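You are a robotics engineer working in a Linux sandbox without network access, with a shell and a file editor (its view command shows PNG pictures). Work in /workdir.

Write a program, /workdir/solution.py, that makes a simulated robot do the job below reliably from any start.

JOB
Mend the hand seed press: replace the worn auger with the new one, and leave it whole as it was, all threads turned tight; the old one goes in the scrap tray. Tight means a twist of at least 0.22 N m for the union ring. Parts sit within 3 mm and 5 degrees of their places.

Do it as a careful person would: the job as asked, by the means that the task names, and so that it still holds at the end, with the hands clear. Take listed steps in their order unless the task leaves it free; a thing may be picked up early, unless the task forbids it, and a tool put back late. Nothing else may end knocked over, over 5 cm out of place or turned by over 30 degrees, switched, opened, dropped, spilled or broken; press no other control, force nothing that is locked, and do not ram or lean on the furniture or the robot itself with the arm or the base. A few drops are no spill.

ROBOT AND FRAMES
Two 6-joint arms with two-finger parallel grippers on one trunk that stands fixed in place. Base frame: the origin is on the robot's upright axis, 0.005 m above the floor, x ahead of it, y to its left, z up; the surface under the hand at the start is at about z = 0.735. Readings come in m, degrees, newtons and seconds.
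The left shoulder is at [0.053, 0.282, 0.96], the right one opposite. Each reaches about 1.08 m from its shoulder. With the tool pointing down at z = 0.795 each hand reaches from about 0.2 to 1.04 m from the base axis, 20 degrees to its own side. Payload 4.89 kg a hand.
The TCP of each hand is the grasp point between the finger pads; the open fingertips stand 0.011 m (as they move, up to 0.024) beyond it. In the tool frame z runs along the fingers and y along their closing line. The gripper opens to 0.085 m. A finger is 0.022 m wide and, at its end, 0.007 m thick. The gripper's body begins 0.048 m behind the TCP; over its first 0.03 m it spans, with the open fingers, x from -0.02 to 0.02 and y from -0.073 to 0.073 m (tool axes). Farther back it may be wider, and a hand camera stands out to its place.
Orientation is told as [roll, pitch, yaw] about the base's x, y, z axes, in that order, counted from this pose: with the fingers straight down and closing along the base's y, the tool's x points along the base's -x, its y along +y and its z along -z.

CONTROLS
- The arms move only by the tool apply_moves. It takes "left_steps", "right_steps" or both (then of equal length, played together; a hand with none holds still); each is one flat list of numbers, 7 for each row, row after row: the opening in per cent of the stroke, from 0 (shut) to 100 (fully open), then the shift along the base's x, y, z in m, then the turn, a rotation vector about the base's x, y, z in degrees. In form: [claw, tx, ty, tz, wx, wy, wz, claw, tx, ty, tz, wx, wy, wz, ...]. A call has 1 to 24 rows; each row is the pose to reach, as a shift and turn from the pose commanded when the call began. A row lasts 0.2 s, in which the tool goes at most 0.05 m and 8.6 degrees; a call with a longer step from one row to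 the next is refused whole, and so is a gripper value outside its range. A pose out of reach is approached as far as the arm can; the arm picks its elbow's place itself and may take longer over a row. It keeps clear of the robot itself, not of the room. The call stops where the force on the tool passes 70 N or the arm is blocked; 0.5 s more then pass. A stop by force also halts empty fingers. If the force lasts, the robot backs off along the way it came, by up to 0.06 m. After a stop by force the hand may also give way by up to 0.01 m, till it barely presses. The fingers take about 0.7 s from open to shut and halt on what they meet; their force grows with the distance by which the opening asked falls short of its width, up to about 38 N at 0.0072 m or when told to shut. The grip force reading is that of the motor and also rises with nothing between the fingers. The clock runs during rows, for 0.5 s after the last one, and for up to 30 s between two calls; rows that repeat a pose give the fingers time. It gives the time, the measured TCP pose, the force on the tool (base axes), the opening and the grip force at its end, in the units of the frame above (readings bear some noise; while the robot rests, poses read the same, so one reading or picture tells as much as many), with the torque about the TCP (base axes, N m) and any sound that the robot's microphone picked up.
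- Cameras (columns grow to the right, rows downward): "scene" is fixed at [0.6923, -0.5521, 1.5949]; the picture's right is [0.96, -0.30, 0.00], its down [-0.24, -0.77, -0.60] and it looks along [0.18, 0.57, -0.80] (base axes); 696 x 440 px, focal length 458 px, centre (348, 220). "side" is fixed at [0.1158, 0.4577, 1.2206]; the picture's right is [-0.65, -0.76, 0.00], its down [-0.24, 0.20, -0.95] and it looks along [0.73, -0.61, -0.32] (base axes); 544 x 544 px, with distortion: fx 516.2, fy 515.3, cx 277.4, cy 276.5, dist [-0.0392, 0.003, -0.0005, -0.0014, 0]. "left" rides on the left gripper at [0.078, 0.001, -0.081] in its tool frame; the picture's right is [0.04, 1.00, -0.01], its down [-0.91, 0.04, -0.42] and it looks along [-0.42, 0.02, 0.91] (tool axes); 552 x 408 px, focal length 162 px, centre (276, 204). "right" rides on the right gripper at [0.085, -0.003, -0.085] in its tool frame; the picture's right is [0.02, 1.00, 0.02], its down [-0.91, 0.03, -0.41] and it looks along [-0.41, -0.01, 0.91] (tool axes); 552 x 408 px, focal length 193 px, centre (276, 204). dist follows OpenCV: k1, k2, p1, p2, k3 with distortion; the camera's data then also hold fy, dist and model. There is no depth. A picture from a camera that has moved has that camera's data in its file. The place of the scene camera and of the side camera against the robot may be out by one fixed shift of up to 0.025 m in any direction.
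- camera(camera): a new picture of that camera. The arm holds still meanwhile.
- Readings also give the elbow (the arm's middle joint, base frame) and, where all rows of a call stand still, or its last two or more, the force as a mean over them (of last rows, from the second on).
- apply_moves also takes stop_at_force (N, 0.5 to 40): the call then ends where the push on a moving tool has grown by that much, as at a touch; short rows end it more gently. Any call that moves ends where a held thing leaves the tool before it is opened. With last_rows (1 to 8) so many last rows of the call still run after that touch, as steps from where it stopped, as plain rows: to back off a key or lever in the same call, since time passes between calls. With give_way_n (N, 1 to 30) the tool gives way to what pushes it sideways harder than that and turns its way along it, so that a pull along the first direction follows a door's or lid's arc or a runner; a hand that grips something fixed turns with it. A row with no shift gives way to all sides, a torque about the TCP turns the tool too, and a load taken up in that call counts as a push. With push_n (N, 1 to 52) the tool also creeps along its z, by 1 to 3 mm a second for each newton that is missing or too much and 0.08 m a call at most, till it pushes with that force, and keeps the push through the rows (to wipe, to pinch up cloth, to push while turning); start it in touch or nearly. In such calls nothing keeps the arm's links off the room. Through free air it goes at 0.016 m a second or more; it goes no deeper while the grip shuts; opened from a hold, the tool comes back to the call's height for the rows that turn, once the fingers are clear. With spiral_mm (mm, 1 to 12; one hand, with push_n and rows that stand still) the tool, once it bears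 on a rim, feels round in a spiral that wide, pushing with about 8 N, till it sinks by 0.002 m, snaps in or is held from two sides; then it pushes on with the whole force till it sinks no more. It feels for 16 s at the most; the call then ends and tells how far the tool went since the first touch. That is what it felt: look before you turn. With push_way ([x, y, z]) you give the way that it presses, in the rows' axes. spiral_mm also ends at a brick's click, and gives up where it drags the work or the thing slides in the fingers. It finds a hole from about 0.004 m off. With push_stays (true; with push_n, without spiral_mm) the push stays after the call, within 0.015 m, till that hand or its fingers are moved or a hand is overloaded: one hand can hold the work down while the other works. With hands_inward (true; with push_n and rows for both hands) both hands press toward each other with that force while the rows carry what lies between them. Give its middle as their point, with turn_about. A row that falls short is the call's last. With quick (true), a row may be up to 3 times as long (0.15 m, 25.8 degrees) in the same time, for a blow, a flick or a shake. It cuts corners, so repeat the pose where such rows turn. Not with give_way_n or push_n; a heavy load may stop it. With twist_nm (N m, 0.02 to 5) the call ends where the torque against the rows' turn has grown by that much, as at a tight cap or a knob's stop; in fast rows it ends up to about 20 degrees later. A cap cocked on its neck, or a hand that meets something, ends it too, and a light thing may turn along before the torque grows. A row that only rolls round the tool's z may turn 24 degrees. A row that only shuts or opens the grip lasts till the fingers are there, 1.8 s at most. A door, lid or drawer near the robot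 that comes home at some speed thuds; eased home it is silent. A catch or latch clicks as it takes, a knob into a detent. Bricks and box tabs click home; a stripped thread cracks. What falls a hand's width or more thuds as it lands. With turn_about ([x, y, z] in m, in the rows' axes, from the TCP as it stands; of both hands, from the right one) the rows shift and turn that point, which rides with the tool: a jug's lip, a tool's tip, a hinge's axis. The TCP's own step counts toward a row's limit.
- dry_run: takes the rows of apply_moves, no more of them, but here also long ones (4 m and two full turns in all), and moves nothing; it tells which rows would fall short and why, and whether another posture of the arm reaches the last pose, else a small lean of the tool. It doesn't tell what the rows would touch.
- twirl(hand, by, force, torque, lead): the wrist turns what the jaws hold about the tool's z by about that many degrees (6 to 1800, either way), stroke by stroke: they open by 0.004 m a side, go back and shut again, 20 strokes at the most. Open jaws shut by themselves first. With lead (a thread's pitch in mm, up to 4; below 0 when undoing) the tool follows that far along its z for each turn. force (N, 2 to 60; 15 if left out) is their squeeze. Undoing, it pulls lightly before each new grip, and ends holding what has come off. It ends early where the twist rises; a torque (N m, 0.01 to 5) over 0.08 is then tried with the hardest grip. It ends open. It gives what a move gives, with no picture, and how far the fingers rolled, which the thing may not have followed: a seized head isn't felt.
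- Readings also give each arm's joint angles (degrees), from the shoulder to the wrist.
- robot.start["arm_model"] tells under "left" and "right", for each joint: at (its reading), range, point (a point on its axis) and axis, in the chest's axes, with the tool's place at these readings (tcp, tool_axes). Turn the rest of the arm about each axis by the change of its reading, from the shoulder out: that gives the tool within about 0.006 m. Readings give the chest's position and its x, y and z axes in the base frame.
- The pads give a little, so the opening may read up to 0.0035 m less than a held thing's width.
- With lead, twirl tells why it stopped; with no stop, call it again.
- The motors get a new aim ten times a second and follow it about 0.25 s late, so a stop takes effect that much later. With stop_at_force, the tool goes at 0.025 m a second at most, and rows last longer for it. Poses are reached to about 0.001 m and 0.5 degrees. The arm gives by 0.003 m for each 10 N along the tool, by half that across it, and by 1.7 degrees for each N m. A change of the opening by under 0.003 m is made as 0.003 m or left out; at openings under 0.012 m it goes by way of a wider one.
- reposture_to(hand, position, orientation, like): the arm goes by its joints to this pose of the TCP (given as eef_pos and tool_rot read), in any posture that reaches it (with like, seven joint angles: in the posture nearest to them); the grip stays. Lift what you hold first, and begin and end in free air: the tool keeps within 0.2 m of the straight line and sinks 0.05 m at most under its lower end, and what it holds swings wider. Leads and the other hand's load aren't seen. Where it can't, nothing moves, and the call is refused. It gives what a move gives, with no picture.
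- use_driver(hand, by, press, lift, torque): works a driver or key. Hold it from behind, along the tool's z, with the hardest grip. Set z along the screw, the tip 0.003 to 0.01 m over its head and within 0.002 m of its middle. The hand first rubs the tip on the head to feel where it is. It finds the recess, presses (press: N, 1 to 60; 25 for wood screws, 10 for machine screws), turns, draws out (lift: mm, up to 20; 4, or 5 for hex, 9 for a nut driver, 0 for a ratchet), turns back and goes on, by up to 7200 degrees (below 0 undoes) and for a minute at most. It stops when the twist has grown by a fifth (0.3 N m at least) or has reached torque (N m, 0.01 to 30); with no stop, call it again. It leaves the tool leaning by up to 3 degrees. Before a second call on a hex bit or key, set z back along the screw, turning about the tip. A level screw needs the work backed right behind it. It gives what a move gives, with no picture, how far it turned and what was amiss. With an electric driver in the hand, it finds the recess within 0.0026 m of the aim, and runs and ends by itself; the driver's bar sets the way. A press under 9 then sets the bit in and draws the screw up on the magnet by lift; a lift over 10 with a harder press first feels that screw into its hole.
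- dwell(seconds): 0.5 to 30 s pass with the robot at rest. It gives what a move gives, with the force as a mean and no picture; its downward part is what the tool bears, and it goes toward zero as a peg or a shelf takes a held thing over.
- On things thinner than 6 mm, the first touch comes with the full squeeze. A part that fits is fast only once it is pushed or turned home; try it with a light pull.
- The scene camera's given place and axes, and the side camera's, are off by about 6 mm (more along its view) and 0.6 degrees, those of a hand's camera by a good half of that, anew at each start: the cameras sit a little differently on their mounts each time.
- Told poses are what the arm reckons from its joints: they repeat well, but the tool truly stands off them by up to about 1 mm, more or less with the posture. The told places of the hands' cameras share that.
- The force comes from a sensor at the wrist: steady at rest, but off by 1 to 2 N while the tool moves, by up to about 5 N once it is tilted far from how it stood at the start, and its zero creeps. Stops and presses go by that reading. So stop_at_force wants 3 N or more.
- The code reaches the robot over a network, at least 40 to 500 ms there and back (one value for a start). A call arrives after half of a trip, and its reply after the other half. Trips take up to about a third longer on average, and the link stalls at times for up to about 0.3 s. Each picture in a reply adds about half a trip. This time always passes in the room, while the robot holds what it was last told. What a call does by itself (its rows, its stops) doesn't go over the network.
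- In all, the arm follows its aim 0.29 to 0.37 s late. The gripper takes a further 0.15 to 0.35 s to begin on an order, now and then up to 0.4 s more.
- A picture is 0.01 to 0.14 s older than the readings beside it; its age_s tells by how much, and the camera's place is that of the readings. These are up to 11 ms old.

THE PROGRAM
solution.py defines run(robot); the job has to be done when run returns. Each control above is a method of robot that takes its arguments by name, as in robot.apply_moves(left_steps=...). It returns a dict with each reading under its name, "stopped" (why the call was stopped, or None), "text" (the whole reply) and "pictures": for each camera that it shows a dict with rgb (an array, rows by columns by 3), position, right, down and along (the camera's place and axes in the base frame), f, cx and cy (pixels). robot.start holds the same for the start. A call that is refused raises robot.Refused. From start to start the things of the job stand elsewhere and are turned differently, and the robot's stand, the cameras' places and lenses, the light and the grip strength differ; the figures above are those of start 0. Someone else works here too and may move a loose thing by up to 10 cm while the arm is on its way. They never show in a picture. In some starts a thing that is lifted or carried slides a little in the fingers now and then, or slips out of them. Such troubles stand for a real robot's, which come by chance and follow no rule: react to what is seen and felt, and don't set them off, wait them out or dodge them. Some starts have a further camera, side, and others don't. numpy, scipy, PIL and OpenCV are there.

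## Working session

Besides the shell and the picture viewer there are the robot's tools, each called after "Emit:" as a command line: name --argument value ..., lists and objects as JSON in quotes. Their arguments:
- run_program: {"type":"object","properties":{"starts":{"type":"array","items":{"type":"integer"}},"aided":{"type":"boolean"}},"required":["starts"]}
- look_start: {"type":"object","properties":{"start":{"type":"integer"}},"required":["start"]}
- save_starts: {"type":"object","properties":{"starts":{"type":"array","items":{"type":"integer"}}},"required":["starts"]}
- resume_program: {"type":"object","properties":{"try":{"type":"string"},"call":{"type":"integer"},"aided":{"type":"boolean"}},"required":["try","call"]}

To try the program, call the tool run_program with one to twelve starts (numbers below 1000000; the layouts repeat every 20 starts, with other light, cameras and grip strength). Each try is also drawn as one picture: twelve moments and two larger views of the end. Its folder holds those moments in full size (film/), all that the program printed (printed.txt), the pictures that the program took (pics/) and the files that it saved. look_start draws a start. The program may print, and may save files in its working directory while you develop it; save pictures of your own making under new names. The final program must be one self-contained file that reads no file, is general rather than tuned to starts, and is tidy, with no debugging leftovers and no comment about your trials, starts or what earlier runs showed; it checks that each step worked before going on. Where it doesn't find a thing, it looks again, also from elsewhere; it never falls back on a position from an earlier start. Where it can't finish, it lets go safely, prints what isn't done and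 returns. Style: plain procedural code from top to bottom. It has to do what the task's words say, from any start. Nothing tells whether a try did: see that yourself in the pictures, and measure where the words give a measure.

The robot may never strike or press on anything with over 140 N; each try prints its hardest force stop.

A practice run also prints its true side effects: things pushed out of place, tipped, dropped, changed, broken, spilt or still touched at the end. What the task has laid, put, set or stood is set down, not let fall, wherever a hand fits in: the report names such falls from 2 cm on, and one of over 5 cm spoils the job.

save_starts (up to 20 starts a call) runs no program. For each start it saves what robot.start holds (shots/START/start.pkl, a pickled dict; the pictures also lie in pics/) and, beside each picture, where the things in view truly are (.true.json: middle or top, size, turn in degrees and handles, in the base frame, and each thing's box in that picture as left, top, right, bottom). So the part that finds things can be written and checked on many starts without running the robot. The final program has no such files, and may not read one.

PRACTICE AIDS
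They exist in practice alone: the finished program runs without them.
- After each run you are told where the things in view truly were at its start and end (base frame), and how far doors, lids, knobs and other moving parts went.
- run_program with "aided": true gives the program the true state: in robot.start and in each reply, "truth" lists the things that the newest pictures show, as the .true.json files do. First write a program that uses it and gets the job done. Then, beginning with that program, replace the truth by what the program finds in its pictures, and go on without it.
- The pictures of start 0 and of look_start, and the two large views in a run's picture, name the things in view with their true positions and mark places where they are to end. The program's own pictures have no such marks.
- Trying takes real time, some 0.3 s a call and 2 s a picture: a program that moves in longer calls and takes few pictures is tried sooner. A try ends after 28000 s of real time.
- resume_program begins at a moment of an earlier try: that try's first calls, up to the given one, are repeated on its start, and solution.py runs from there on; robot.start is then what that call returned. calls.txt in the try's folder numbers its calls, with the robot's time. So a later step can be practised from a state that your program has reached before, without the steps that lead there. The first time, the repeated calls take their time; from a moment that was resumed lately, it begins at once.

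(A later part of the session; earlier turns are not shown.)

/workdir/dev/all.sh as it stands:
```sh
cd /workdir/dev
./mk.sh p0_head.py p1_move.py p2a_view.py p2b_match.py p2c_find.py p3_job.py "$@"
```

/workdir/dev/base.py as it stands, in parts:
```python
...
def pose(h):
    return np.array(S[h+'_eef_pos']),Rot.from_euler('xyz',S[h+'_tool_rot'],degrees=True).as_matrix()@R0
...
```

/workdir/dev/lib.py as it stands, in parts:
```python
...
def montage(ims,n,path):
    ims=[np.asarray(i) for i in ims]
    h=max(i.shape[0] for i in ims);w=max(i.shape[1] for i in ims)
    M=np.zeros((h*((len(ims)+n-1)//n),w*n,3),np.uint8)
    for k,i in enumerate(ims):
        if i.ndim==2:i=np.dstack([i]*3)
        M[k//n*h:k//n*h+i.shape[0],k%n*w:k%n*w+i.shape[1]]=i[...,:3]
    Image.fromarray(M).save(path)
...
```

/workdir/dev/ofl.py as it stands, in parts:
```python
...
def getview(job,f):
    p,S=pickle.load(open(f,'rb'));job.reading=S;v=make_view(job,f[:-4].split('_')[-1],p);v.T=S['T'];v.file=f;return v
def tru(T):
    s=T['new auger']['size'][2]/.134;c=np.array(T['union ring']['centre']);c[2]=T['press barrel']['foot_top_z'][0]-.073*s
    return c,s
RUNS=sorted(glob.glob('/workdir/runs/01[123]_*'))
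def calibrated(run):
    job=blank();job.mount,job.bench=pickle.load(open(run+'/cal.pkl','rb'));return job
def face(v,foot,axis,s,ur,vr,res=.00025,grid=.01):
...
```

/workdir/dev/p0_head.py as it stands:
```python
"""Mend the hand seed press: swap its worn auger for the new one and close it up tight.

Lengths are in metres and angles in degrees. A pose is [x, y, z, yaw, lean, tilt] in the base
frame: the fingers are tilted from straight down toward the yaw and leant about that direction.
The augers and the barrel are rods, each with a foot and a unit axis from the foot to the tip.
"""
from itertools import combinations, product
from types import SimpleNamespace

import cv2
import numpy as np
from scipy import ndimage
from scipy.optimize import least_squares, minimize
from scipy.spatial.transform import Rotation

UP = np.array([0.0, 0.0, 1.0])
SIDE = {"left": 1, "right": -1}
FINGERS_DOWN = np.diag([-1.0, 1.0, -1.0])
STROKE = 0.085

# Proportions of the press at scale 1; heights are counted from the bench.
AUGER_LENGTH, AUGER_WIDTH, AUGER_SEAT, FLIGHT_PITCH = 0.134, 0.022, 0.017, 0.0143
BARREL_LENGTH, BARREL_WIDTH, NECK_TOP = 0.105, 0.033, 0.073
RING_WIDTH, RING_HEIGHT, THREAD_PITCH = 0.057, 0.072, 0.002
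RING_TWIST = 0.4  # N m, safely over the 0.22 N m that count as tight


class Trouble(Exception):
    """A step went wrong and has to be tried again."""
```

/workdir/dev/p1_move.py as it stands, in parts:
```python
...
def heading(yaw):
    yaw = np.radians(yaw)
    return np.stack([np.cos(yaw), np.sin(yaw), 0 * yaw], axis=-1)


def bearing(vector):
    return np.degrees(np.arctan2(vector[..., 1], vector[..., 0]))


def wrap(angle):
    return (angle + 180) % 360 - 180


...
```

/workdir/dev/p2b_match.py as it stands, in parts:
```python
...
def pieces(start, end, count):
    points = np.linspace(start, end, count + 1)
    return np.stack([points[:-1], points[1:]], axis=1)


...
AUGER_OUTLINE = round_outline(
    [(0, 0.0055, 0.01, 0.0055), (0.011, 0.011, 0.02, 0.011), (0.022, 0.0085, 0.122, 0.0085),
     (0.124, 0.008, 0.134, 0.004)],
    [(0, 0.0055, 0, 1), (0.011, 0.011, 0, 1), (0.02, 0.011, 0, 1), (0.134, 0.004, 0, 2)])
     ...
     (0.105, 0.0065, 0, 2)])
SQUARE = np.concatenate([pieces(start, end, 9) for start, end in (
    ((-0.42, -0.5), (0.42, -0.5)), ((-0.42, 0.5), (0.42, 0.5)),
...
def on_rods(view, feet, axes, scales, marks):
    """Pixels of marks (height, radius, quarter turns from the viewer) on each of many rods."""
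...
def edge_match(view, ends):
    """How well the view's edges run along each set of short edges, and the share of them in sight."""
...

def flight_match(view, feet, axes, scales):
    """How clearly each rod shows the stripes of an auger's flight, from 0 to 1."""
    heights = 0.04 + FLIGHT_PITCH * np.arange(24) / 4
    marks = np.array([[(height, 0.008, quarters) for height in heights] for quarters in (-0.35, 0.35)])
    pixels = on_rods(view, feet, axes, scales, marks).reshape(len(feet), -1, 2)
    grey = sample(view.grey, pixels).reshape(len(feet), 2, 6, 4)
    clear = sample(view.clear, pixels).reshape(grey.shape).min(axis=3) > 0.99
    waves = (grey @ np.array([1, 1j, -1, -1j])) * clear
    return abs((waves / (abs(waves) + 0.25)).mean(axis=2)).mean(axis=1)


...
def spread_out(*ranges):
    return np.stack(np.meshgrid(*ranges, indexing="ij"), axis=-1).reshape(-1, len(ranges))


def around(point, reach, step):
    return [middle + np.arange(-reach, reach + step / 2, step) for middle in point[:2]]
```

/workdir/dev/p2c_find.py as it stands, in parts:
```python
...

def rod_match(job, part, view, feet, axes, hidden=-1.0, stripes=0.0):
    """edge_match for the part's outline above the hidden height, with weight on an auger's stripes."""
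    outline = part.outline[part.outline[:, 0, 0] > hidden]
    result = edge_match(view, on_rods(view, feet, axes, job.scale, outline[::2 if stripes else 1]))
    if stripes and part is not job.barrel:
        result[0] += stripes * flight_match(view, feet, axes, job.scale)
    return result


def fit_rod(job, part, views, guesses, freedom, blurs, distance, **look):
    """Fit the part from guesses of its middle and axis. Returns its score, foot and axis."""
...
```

View /workdir/dev/a.png

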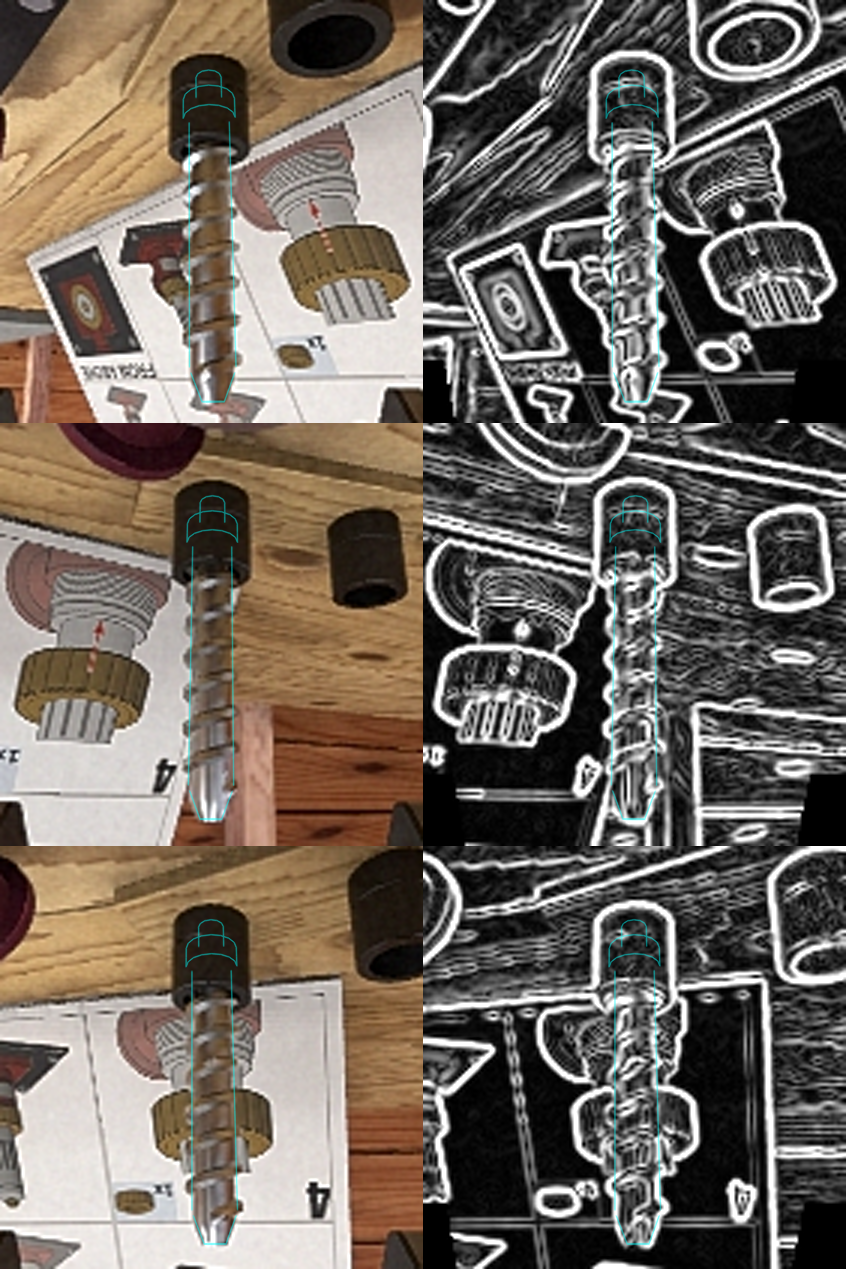

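View /workdir/dev/b.png

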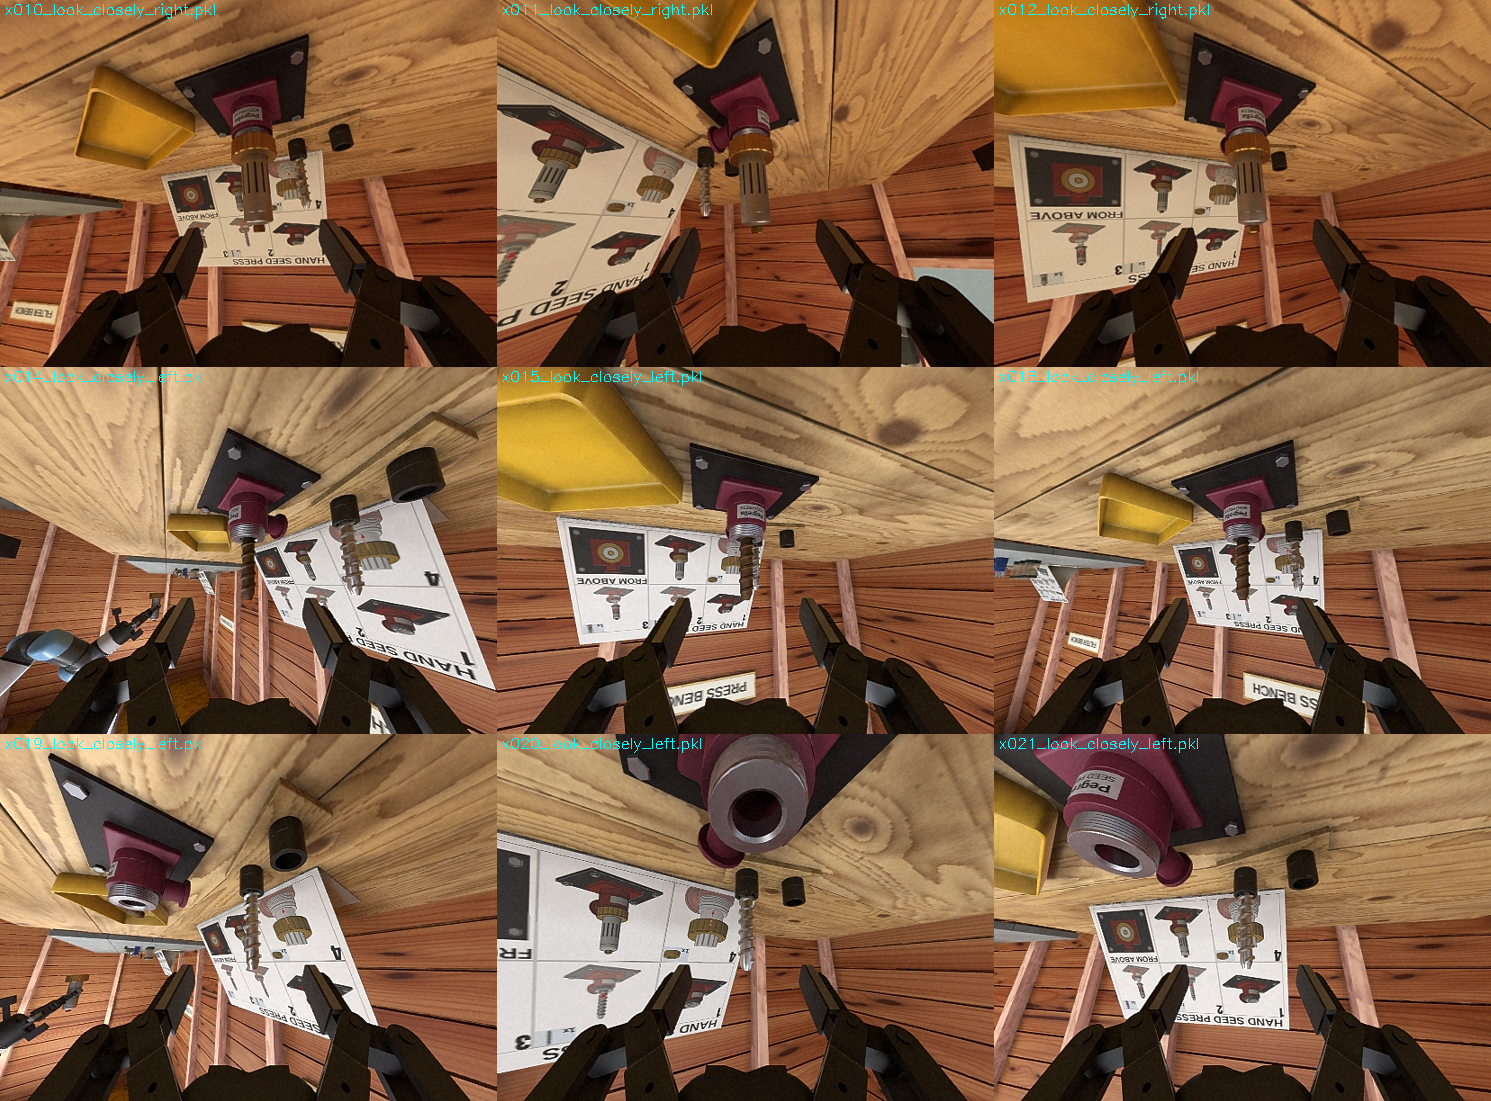

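```bash
cd /workdir/dev; ls ../runs/013_start22/ ../runs/012_*/ | head -60; cat t7.py | head -40
```

```text
../runs/012_start10/:
cal.pkl
calls.txt
film
film.png
log.txt
pics
printed.txt
solution.py
x001_dev_survey_left.pkl
x002_dev_survey_left.pkl
x003_dev_survey_left.pkl
x004_dev_survey_scene.pkl
x005_dev_survey_right.pkl
x006_dev_survey_right.pkl
x007_dev_survey_right.pkl
x008_dev_survey_right.pkl
x009_dev_survey_right.pkl
x010_dev_survey_right.pkl
x011_take_standing_right.pkl
x012_take_standing_right.pkl
x013_take_standing_right.pkl
x014_take_standing_right.pkl
x015_take_standing_left.pkl
x016_take_standing_left.pkl
x017_take_standing_left.pkl
x018_take_standing_left.pkl

../runs/012_start11/:
cal.pkl
calls.txt
film
film.png
log.txt
pics
printed.txt
solution.py
x001_dev_survey_left.pkl
x002_dev_survey_left.pkl
x003_dev_survey_left.pkl
x004_dev_survey_scene.pkl
x005_dev_survey_right.pkl
x006_dev_survey_right.pkl
x007_dev_survey_right.pkl
x008_dev_survey_right.pkl
x009_dev_survey_right.pkl
x010_dev_survey_right.pkl
x011_take_standing_right.pkl
x012_take_standing_right.pkl
x013_take_standing_right.pkl
x014_take_standing_right.pkl
x015_take_standing_left.pkl
x016_take_standing_left.pkl
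x017_take_standing_left.pkl
x018_take_standing_left.pkl
x019_lay_in_tray_left.pkl
x020_lay_in_tray_left.pkl
x021_take_standing_left.pkl
x022_take_standing_left.pkl
x023_take_standing_left.pkl
from ofl import *
def press(job,V,g,blurs):
    def match(view,g):
        feet=np.column_stack([g[:,:2],job.bench+NECK_TOP*g[:,3]])
        return (edge_match(view,on_rectangles(view,g[:,:2],job.bench+.005,g[:,2],g[:,3:]*[.12,.15]))+edge_match(view,on_rods(view,feet,UP,g[:,3],BARREL_OUTLINE[::2])))/2
    return best_match(V,match,g,[1,1,700,8],blurs)
def tray(job,V,g,blurs):
    def match(view,g):
        return edge_match(view,on_rectangles(view,g[:,:2],job.bench+g[:,5],g[:,2],g[:,3:5]))
    return best_match(V,match,g,[1,1,700,1,1,1],blurs)
def auger(job,V,g,blurs):
    def match(view,g):
        m=edge_match(view,on_rods(view,g,UP,job.scale,AUGER_OUTLINE[::2]));m[0]+=flight_match(view,g,UP,job.scale);return m
    return best_match(V,match,g,[1,1,0],blurs)
if __name__=='__main__':
  for run in RUNS[int(sys.argv[1])::2]:
    job=calibrated(run);A=[getview(job,f) for f in sorted(glob.glob(run+'/x*dev_survey_[lr]*'))];V=A[:6]
    T=V[0].T;c,s=tru(T);job.scale=s
    for v in A:v.distance=np.linalg.norm(v.origin-c-.04*UP)
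    t0=time.time();G=spread_out(*around([.75,.05],.26,.014),np.arange(-24,25,12),[1]);p,sc=press(job,V,G,[.007,.003,.001])
    t1=time.time();_,s2=press(job,V,G[np.linalg.norm(G[:,:2]-c[:2],axis=1)>.06],[.007,.003,.001])
    p2,sc2=press(job,A,p,[.002,.001])
    o='%s P %s %.1f %.2f/%.2f fine %s %.3f'%(run[-2:],np.round((p[:2]-c[:2])*1000,1),p[2]-T['press barrel']['yaw']-90,sc,s2,np.round((p2[:2]-c[:2])*1000,1),p2[3]-s)
    tc=np.array(T['scrap']['top'])
    t2=time.time();G=spread_out(*around(c+[0,-.2,0],.26,.014),np.arange(-180,0,12),[.186],[.114],[.033]);p,sc=tray(job,V,G,[.007,.003,.001])
    t3=time.time();_,s2=tray(job,V,G[np.linalg.norm(G[:,:2]-tc[:2],axis=1)>.06],[.007,.003,.001])
    o+=' | T %s %.1f %s %.3f %.2f/%.2f'%(np.round((p[:2]-tc[:2])*1000,1),p[2]-T['scrap']['yaw'],np.round((p[3:5]-T['scrap']['size'])*1000),p[5],sc,s2)
    a=np.array(T['new auger']['centre'])
    t4=time.time();G=spread_out(*around(c+[0,.1,0],.26,.004),[job.bench+.011]);p,sc=auger(job,V,G,[.003,.002,.001])
    t5=time.time();_,s2=auger(job,V,G[np.linalg.norm(G[:,:2]-a[:2],axis=1)>.04],[.003,.002,.001])
    o+=' | A %s %.2f/%.2f'%(np.round((p[:2]-a[:2])*1000,1),sc,s2)
    print(o,'t %.0f %.0f %.0f'%(t1-t0,t3-t2,t5-t4),flush=True)ls: cannot access '../runs/013_start22/': No such file or directory
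```

```bash
cd /workdir/dev; ls ../runs/012_start11 | tr '\n' ' '; ls -d ../runs/01[123]_* | tr '\n' ' '; cat > t9.py <<'E'
from ofl import *
ims=[]
for run in RUNS[:12]:
    job=calibrated(run);F=sorted(glob.glob(run+'/x*take_standing_left*'))
    if len(F)<8: continue
    for f,name in ((F[7],'new auger'),(F[3],'worn auger')):
        v=getview(job,f);t=v.T[name];s=v.T['new auger']['size'][2]/.134
        foot=np.array(t['centre'])-.067*s*UP
        im=face(v,foot,UP,s,(-.018,.018),(.03,.14),.0002)
        cv2.putText(im,'%d'%wrap(t['yaw']-bearing(v.origin-foot)),(60,14),0,.5,(0,255,255));ims.append(im)
montage(ims[0::2][:8]+ims[1::2][:8],8,'a.png')
E
python t9.py
```

```text
cal.pkl calls.txt film film.png log.txt pics printed.txt solution.py x001_dev_survey_left.pkl x002_dev_survey_left.pkl x003_dev_survey_left.pkl x004_dev_survey_scene.pkl x005_dev_survey_right.pkl x006_dev_survey_right.pkl x007_dev_survey_right.pkl x008_dev_survey_right.pkl x009_dev_survey_right.pkl x010_dev_survey_right.pkl x011_take_standing_right.pkl x012_take_standing_right.pkl x013_take_standing_right.pkl x014_take_standing_right.pkl x015_take_standing_left.pkl x016_take_standing_left.pkl x017_take_standing_left.pkl x018_take_standing_left.pkl x019_lay_in_tray_left.pkl x020_lay_in_tray_left.pkl x021_take_standing_left.pkl x022_take_standing_left.pkl x023_take_standing_left.pkl x024_take_standing_left.pkl x025_fit_auger_left.pkl x026_fit_auger_left.pkl x027_fit_auger_left.pkl x028_fit_auger_left.pkl x029_fit_barrel_right.pkl x030_fit_barrel_right.pkl x031_fit_barrel_right.pkl x032_run_scene.pkl ../runs/011_start9 ../runs/012_start10 ../runs/012_start11 ../runs/012_start12 ../runs/012_start13 ../runs/012_start14 ../runs/012_start15 ../runs/012_start16 ../runs/012_start17 ../runs/012_start18 ../runs/012_start19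 ../runs/012_start21 ../runs/012_start22 ../runs/013_start23 ../runs/013_start24 ../runs/013_start25 ../runs/013_start26 ../runs/013_start27 ../runs/013_start28 ../runs/013_start29 ../runs/013_start30 ../runs/013_start31 ../runs/013_start32 ../runs/013_start33 ../runs/013_start38 
```

View /workdir/dev/a.png

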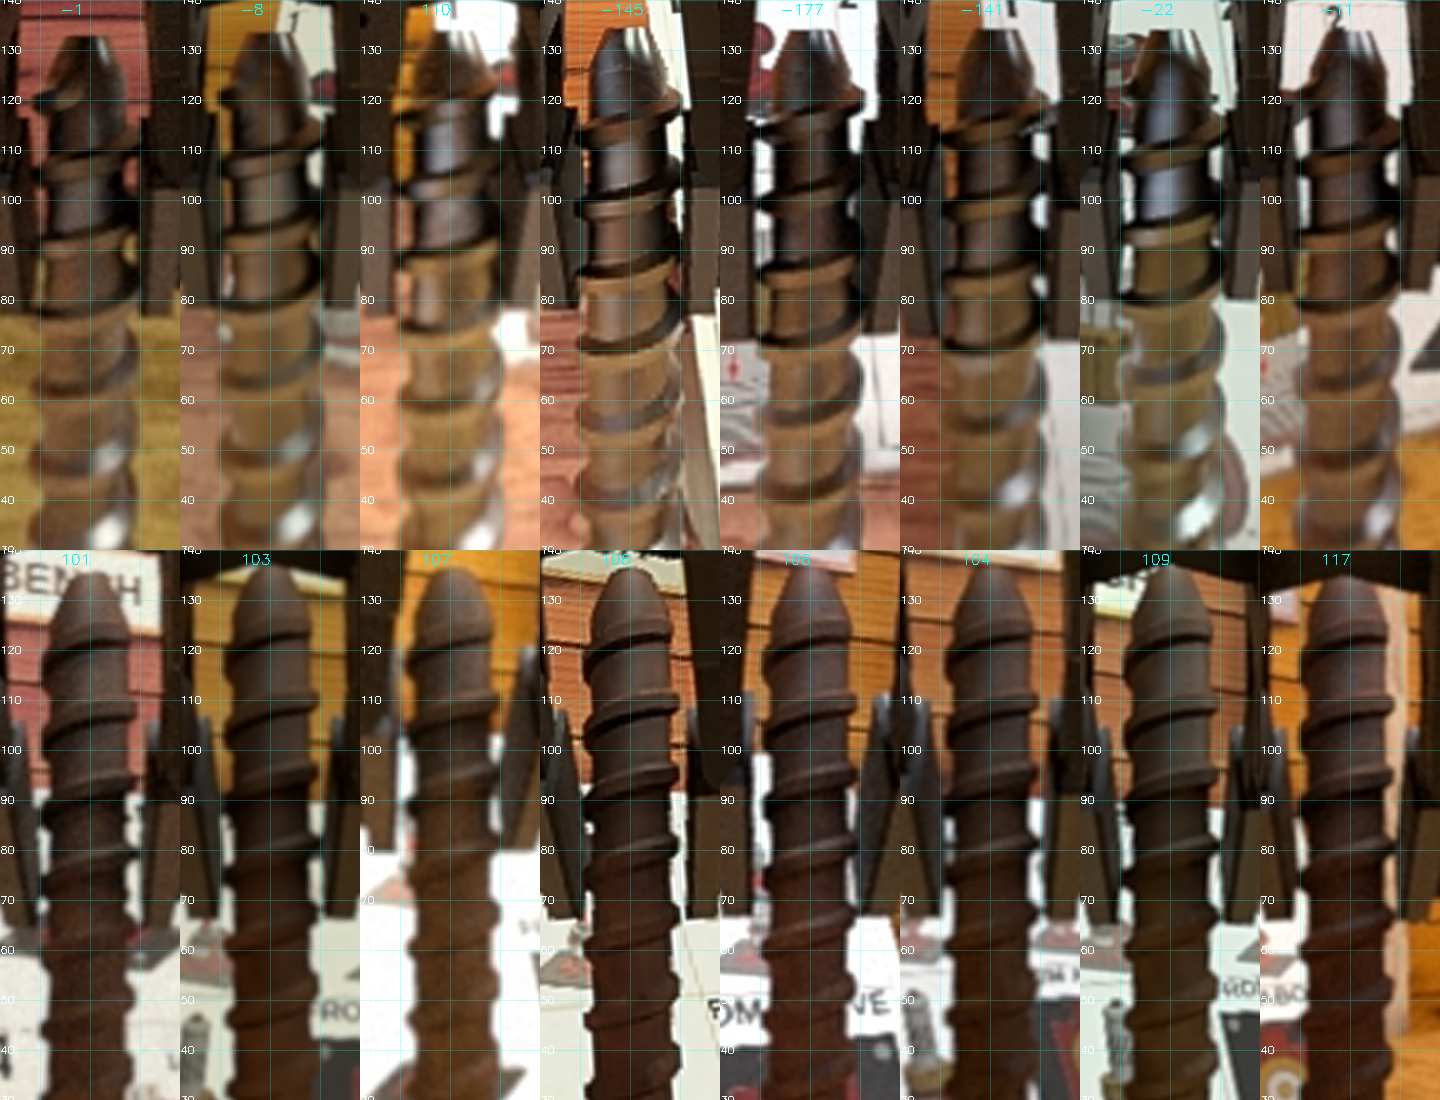

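```bash
cd /workdir/dev; cat > t10.py <<'E'
from ofl import *
def flight(crest,root,flank,ext=1.25,n=10,ph=8):
    P=FLIGHT_PITCH
    turn=[pieces((-ext*P/4+crest[1],crest[0],-ext),(ext*P/4+crest[1],crest[0],ext),n)]
    if root: turn.append(pieces((-.8*P/4+root,.008,-.8),(.8*P/4+root,.008,.8),4))
    if flank: turn+= [pieces((q*P/4+.3*P,.008,q),(q*P/4+.7*P,.008,q),flank) for q in(-1,1)]
    turn=np.concatenate(turn)
    return np.array([np.concatenate([turn+[.113-P*(k+p/ph),0,0] for k in range(6)]) for p in range(ph)])
def mk(FL,w):
    def rm(job,part,view,feet,axes,hidden=-1.,stripes=0.):
        o=part.outline[part.outline[:,0,0]>hidden]
        r=edge_match(view,on_rods(view,feet,axes,job.scale,o))
        if w:
            f=FL[:,FL[-1,:,0,0]>hidden-.005]
            e=on_rods(view,feet,axes,job.scale,f)
            r[0]=(1-w)*r[0]+w*edge_match(view,e.reshape(-1,*e.shape[2:]))[0].reshape(len(feet),-1).max(axis=1)
        return r
    return rm
CFG={'plain':(None,0),'c':(flight((.011,0),0,0),.6),'cf':(flight((.011,0),0,2),.7),'crf':(flight((.011,0),.0015,2),.7),'cf105':(flight((.0105,0),0,2),.7),'cfx':(flight((.011,0),0,2,1.05),.7)}
if __name__=='__main__':
  res={k:[] for k in CFG}
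  for run in RUNS[int(sys.argv[1])::2]:
    job=calibrated(run);F=sorted(glob.glob(run+'/x*take_standing_left*'))
    if len(F)<8: continue
    V=[getview(job,f) for f in F[4:8]];T=V[0].T;job.press,job.scale=tru(T);c=np.array(T['new auger']['centre'])
    part=SimpleNamespace(outline=AUGER_OUTLINE,length=.134*job.scale);job.barrel=None
    o=run[-2:]
    for k,a in CFG.items():
        rod_match=mk(*a);fit_rod.__globals__['rod_match']=rod_match
        G=spread_out(*around(c+[.004,-.005,0],.018,.003),[c[2]-.002],[0],[0],[1])
        s,foot,axis=fit_rod(job,part,V[:3],G,[1,1,0,4,4,0],[.002,.001],.17,hidden=.04);e=foot+axis*part.length/2-c
        G=spread_out(*around(c+[0,-.04,0],.018,.003),[c[2]-.002],[0],[0],[1])
        s2=fit_rod(job,part,V[:3],G,[1,1,0,4,4,0],[.002,.001],.17,hidden=.04)[0]
        h=heading(V[3].pose[3]);res[k].append([e@h*1000,e@np.cross(UP,h)*1000,np.degrees(np.arccos(axis[2])),s,s2])
        o+=' | %4.1f %4.1f t%.1f %.2f/%.2f'%tuple(res[k][-1])
    print(o,flush=True)
  for k in res: r=np.array(res[k]);print(k,r.mean(0),r.std(0),r[:,3].min(),r[:,4].max())
E
export OMP_NUM_THREADS=1; (python t10.py 0 > o0.txt 2>&1 & python t10.py 1 > o1.txt 2>&1; wait); cat o0.txt o1.txt
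```

```text
t9 | -11.2 -0.6 t1.6 0.23/0.14 | -5.0  0.2 t1.8 0.30/0.10 | -5.0  0.1 t1.7 0.30/0.11 |  1.6  0.4 t0.9 0.26/0.10 | -5.5 -0.0 t1.9 0.31/0.13 | -4.4 -0.0 t1.6 0.31/0.11
11 | 18.8 -0.4 t1.8 0.20/0.13 | -4.6 -0.7 t0.9 0.30/0.14 | -2.3 -0.8 t0.4 0.33/0.15 | -2.0 -0.8 t0.1 0.29/0.13 | -5.1 -0.7 t1.6 0.34/0.16 | -2.6 -0.7 t0.7 0.34/0.16
13 | 10.5  1.4 t0.9 0.16/0.13 | -1.4 -0.4 t0.6 0.23/0.14 | -1.4 -0.6 t0.4 0.24/0.12 |  9.7  1.3 t1.4 0.23/0.09 | -1.9 -0.5 t0.3 0.23/0.12 | -1.7 -0.4 t0.5 0.25/0.13
15 |  0.4 -2.0 t0.6 0.22/0.15 |  0.0 -0.9 t0.7 0.30/0.14 |  2.6 -0.8 t1.3 0.30/0.13 |  2.8 -0.8 t1.5 0.29/0.13 | -0.5 -1.2 t0.7 0.31/0.13 |  2.6 -0.9 t1.9 0.30/0.13
17 | -2.2 -1.1 t1.3 0.23/0.18 | -2.5  0.1 t0.5 0.28/0.18 |  6.5 -0.2 t1.1 0.31/0.18 |  4.5 -0.1 t1.7 0.29/0.15 |  0.5 -0.4 t1.6 0.32/0.18 |  4.8 -0.2 t1.9 0.32/0.19
19 | 10.4 -0.4 t3.0 0.20/0.14 | -0.5 -0.4 t0.3 0.31/0.14 | -0.3 -0.6 t0.7 0.34/0.15 |  0.6 -0.6 t1.1 0.29/0.15 | -0.6 -0.8 t0.5 0.33/0.16 | -0.5 -0.5 t1.1 0.34/0.16
22 |  1.2 -1.7 t1.4 0.21/0.10 | -0.1 -1.0 t0.7 0.28/0.15 | -0.5 -1.1 t0.9 0.30/0.14 |  0.1 -1.3 t0.7 0.29/0.12 | -0.9 -1.3 t0.9 0.30/0.15 | -0.9 -1.0 t1.2 0.31/0.14
24 |  6.7 -0.4 t1.7 0.17/0.09 |  7.2 -0.2 t1.4 0.22/0.11 |  7.1 -0.1 t1.4 0.25/0.11 |  7.4 -0.0 t1.4 0.23/0.11 | -4.2 -0.5 t1.8 0.25/0.11 |  7.1 -0.0 t1.4 0.25/0.11
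26 | 17.5 -1.3 t1.0 0.23/0.11 |  6.5 -1.3 t0.7 0.24/0.14 |  3.9 -1.0 t2.0 0.31/0.14 |  6.4 -1.1 t1.0 0.30/0.12 |  5.3 -1.0 t0.9 0.31/0.14 |  5.5 -1.0 t1.0 0.31/0.15
28 |  7.7 -1.1 t2.2 0.25/0.16 |  0.4 -0.9 t0.5 0.27/0.14 |  5.7 -1.0 t1.4 0.32/0.15 |  0.4 -0.9 t0.7 0.30/0.13 | -0.1 -1.0 t1.2 0.33/0.15 |  0.3 -0.9 t1.1 0.33/0.17
30 | 14.7 -0.4 t1.5 0.21/0.15 |  2.4 -1.3 t2.2 0.26/0.12 |  2.6 -1.2 t1.3 0.28/0.14 |  2.4 -1.1 t1.8 0.28/0.13 |  2.1 -1.3 t1.7 0.28/0.15 |  2.7 -1.1 t1.2 0.29/0.14
32 | -6.1 -2.2 t1.2 0.24/0.18 | -0.3 -1.4 t0.6 0.31/0.16 |  7.1 -1.3 t0.4 0.35/0.18 |  7.4 -1.4 t0.4 0.32/0.17 | -0.7 -1.4 t0.7 0.35/0.19 |  7.0 -1.5 t1.1 0.36/0.19
38 | -6.5 -1.7 t0.4 0.22/0.12 |  2.5 -0.9 t1.4 0.26/0.11 | -4.9 -1.1 t1.3 0.29/0.11 |  2.6 -1.0 t1.1 0.25/0.09 | -5.3 -1.1 t1.8 0.30/0.11 |  2.4 -1.0 t1.6 0.29/0.11
plain [ 4.772 -0.913  1.427  0.212  0.136] [9.269 0.923 0.648 0.024 0.027] 0.16309616522876008 0.18206489247846316
c [ 0.351 -0.713  0.947  0.275  0.135] [3.501 0.503 0.546 0.029 0.021] 0.2213432466500329 0.17673868994132022
cf [ 1.619 -0.734  1.105  0.302  0.14 ] [4.178 0.437 0.49  0.032 0.025] 0.2361109658105754 0.18281625632536053
crf [ 3.367 -0.568  1.057  0.278  0.126] [3.326 0.745 0.484 0.027 0.023] 0.22850767237777853 0.1709051348300964
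cf105 [-1.311 -0.876  1.196  0.305  0.145] [3.01  0.407 0.536 0.033 0.023] 0.23386173197562607 0.1879542595759441
cfx [ 1.718 -0.719  1.257  0.307  0.143] [3.557 0.441 0.401 0.031 0.027] 0.24958399308406237 0.19036264107656356
12 | -1.7 -1.2 t0.2 0.27/0.16 | -0.2 -0.7 t0.4 0.34/0.12 | -0.2 -0.7 t0.8 0.36/0.13 |  2.7 -1.0 t1.2 0.32/0.14 | -0.6 -0.7 t0.9 0.37/0.14 | -0.6 -0.9 t1.4 0.36/0.14
14 |  1.4 -1.2 t1.0 0.25/0.16 |  1.2 -0.6 t0.9 0.28/0.11 |  4.9 -0.7 t1.9 0.31/0.11 |  4.1 -0.5 t1.1 0.30/0.13 |  0.9 -0.7 t1.6 0.32/0.12 |  4.5 -0.4 t2.4 0.32/0.08
16 | 23.3 -0.6 t1.6 0.24/0.13 |  0.4 -0.9 t0.4 0.23/0.12 |  8.5 -0.9 t1.5 0.27/0.11 |  9.5 -1.2 t2.8 0.27/0.10 |  8.0 -1.3 t1.9 0.27/0.11 |  8.8 -0.8 t0.9 0.26/0.14
18 |  1.1 -2.4 t2.5 0.21/0.18 |  0.4 -1.2 t0.7 0.30/0.11 |  0.1 -1.3 t0.3 0.32/0.13 |  2.5 -1.1 t1.1 0.30/0.11 | -0.3 -1.5 t0.8 0.32/0.13 |  2.5 -1.2 t1.6 0.33/0.12
21 | 20.4 -0.7 t1.3 0.24/0.15 |  8.8 -1.1 t1.9 0.20/0.09 |  8.2 -0.6 t1.3 0.25/0.10 |  8.5 -0.6 t2.0 0.25/0.09 |  6.4 -0.6 t1.0 0.25/0.11 |  7.9 -0.6 t1.6 0.25/0.10
23 | 11.3  0.6 t1.6 0.20/0.16 |  0.6 -0.1 t1.1 0.29/0.15 |  0.3 -0.2 t1.3 0.31/0.13 |  3.5 -0.1 t2.0 0.30/0.13 | -0.1 -0.3 t1.1 0.31/0.14 |  3.8 -0.2 t2.2 0.32/0.15
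27 |  1.1 -1.3 t1.4 0.19/0.13 | -0.1 -0.3 t0.7 0.26/0.11 | -0.1 -0.4 t1.3 0.27/0.13 |  0.8 -0.3 t0.6 0.24/0.14 | -0.5 -0.7 t1.1 0.27/0.14 | -0.4 -0.4 t1.5 0.27/0.13
29 | 20.6 -2.2 t1.6 0.23/0.16 | -2.5 -0.6 t0.8 0.32/0.13 | -2.5 -0.7 t1.4 0.34/0.16 |  6.4 -1.1 t0.7 0.30/0.13 | -2.9 -0.8 t1.3 0.34/0.16 | -2.7 -0.8 t0.7 0.34/0.15
31 | 17.7  1.1 t0.4 0.15/0.10 | -3.6  0.4 t1.4 0.26/0.10 |  2.9  0.5 t1.7 0.26/0.10 |  7.8  0.8 t0.9 0.24/0.09 | -4.4  0.4 t1.2 0.27/0.09 |  2.7  0.6 t1.4 0.28/0.10
33 | 12.6  1.3 t1.7 0.16/0.13 | -1.6  0.1 t0.9 0.24/0.13 |  1.7  0.4 t1.0 0.26/0.12 |  1.8  0.4 t0.1 0.25/0.10 | -1.8  0.0 t1.0 0.26/0.13 |  1.1  0.5 t1.7 0.28/0.14
plain [10.776 -0.667  1.314  0.216  0.144] [9.114 1.222 0.636 0.037 0.023] 0.15406893968953184 0.17964004459612468
c [ 0.319 -0.515  0.918  0.271  0.117] [3.175 0.496 0.44  0.04  0.016] 0.2034161400343525 0.1497734680806085
cf [ 2.383 -0.466  1.256  0.297  0.123] [3.527 0.522 0.415 0.036 0.017] 0.25285541027747443 0.15646800575266082
crf [ 4.752 -0.472  1.238  0.277  0.115] [2.892 0.657 0.756 0.03  0.018] 0.2373499585245315 0.13630090654156113
cf105 [ 0.469 -0.614  1.181  0.297  0.128] [3.67  0.539 0.324 0.038 0.018] 0.2467338351614836 0.16197986658583327
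cfx [ 2.763 -0.415  1.542  0.299  0.124] [3.465 0.561 0.478 0.035 0.021] 0.2511567298709569 0.14793837187998896
```

```bash
cd /workdir/dev; python - <<'E'
s=open('p2b_match.py').read()
s=s.replace('''SQUARE = np.concatenate''','''CREST_TURN = pieces((-0.3 * FLIGHT_PITCH, 0.0107, -1.2), (0.3 * FLIGHT_PITCH, 0.0107, 1.2), 8)
CRESTS = np.array([np.concatenate([CREST_TURN + [0.113 - FLIGHT_PITCH * (turn + phase), 0, 0] for turn in range(6)])
                   for phase in np.arange(8) / 8])
SQUARE = np.concatenate''')
s=s.replace('''def flight_match(''','''def crest_match(view, feet, axes, scales, hidden):
    """How well the view's edges run along an auger's flight, at whichever spin fits best."""
    ends = on_rods(view, feet, axes, scales, CRESTS[:, CRESTS[0, :, 0, 0] > hidden + 0.006])
    return edge_match(view, np.concatenate(ends))[0].reshape(len(feet), -1).max(axis=1)


def flight_match(''')
open('p2b_match.py','w').write(s)
s=open('p2c_find.py').read()
s=s.replace('''        result[0] += stripes * flight_match(view, feet, axes, job.scale)
''','''        result[0] += stripes * flight_match(view, feet, axes, job.scale)
    elif part is job.new:
        result[0] = 0.5 * result[0] + 0.7 * crest_match(view, feet, axes, job.scale, hidden)
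''')
open('p2c_find.py','w').write(s)
E
sh all.sh d_log.py d_err.py
```

```text
1363 ../solution.py
```

Emit:
run_program --starts '[1,5]' --aided true

```text
start 1: the program ran to its end; ended at 763 s after 320 calls; force stops 0; side effects: none; picture: runs/015_start1/film.png
truly, at the start (base frame, m): new auger middle [0.792, 0.14, 0.82], turned -179.0 degrees; press barrel middle [0.669, 0.072, 0.867], turned -88.0 degrees; union ring middle [0.669, 0.072, 0.814], turned -88.0 degrees; scrap top [0.665, -0.125, 0.746], turned -63.0 degrees; scrap tray middle [0.665, -0.125, 0.76], turned -63.0 degrees
truly, at the end (base frame, m): new auger middle [0.669, 0.073, 0.826], turned -176.0 degrees; press barrel middle [0.669, 0.072, 0.867], turned -90.0 degrees; union ring middle [0.669, 0.072, 0.814], turned -68.0 degrees; worn auger middle [0.67, -0.142, 0.757], turned 26.0 degrees; scrap top [0.665, -0.125, 0.746], turned -63.0 degrees
The press is mended.

start 5: the program ran to its end; ended at 605 s after 279 calls; force stops 0; side effects: none; picture: runs/015_start5/film.png
truly, at the start (base frame, m): new auger middle [0.733, 0.172, 0.826], turned 38.0 degrees; press barrel middle [0.75, -0.039, 0.875], turned -94.0 degrees; union ring middle [0.75, -0.039, 0.821], turned -94.0 degrees; scrap top [0.66, -0.269, 0.751], turned -146.0 degrees; scrap tray middle [0.66, -0.269, 0.764], turned -146.0 degrees; auger holder middle [0.753, 0.178, 0.771], turned -117.0 degrees
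truly, at the end (base frame, m): new auger middle [0.749, -0.039, 0.833], turned -5.0 degrees; press barrel middle [0.749, -0.038, 0.875], turned -92.0 degrees; union ring middle [0.75, -0.039, 0.821], turned -52.0 degrees; worn auger middle [0.655, -0.268, 0.762], turned 113.0 degrees; scrap top [0.661, -0.269, 0.751], turned -146.0 degrees; scrap tray middle [0.661, -0.269, 0.764], turned -146.0 degrees
The press is mended.
```

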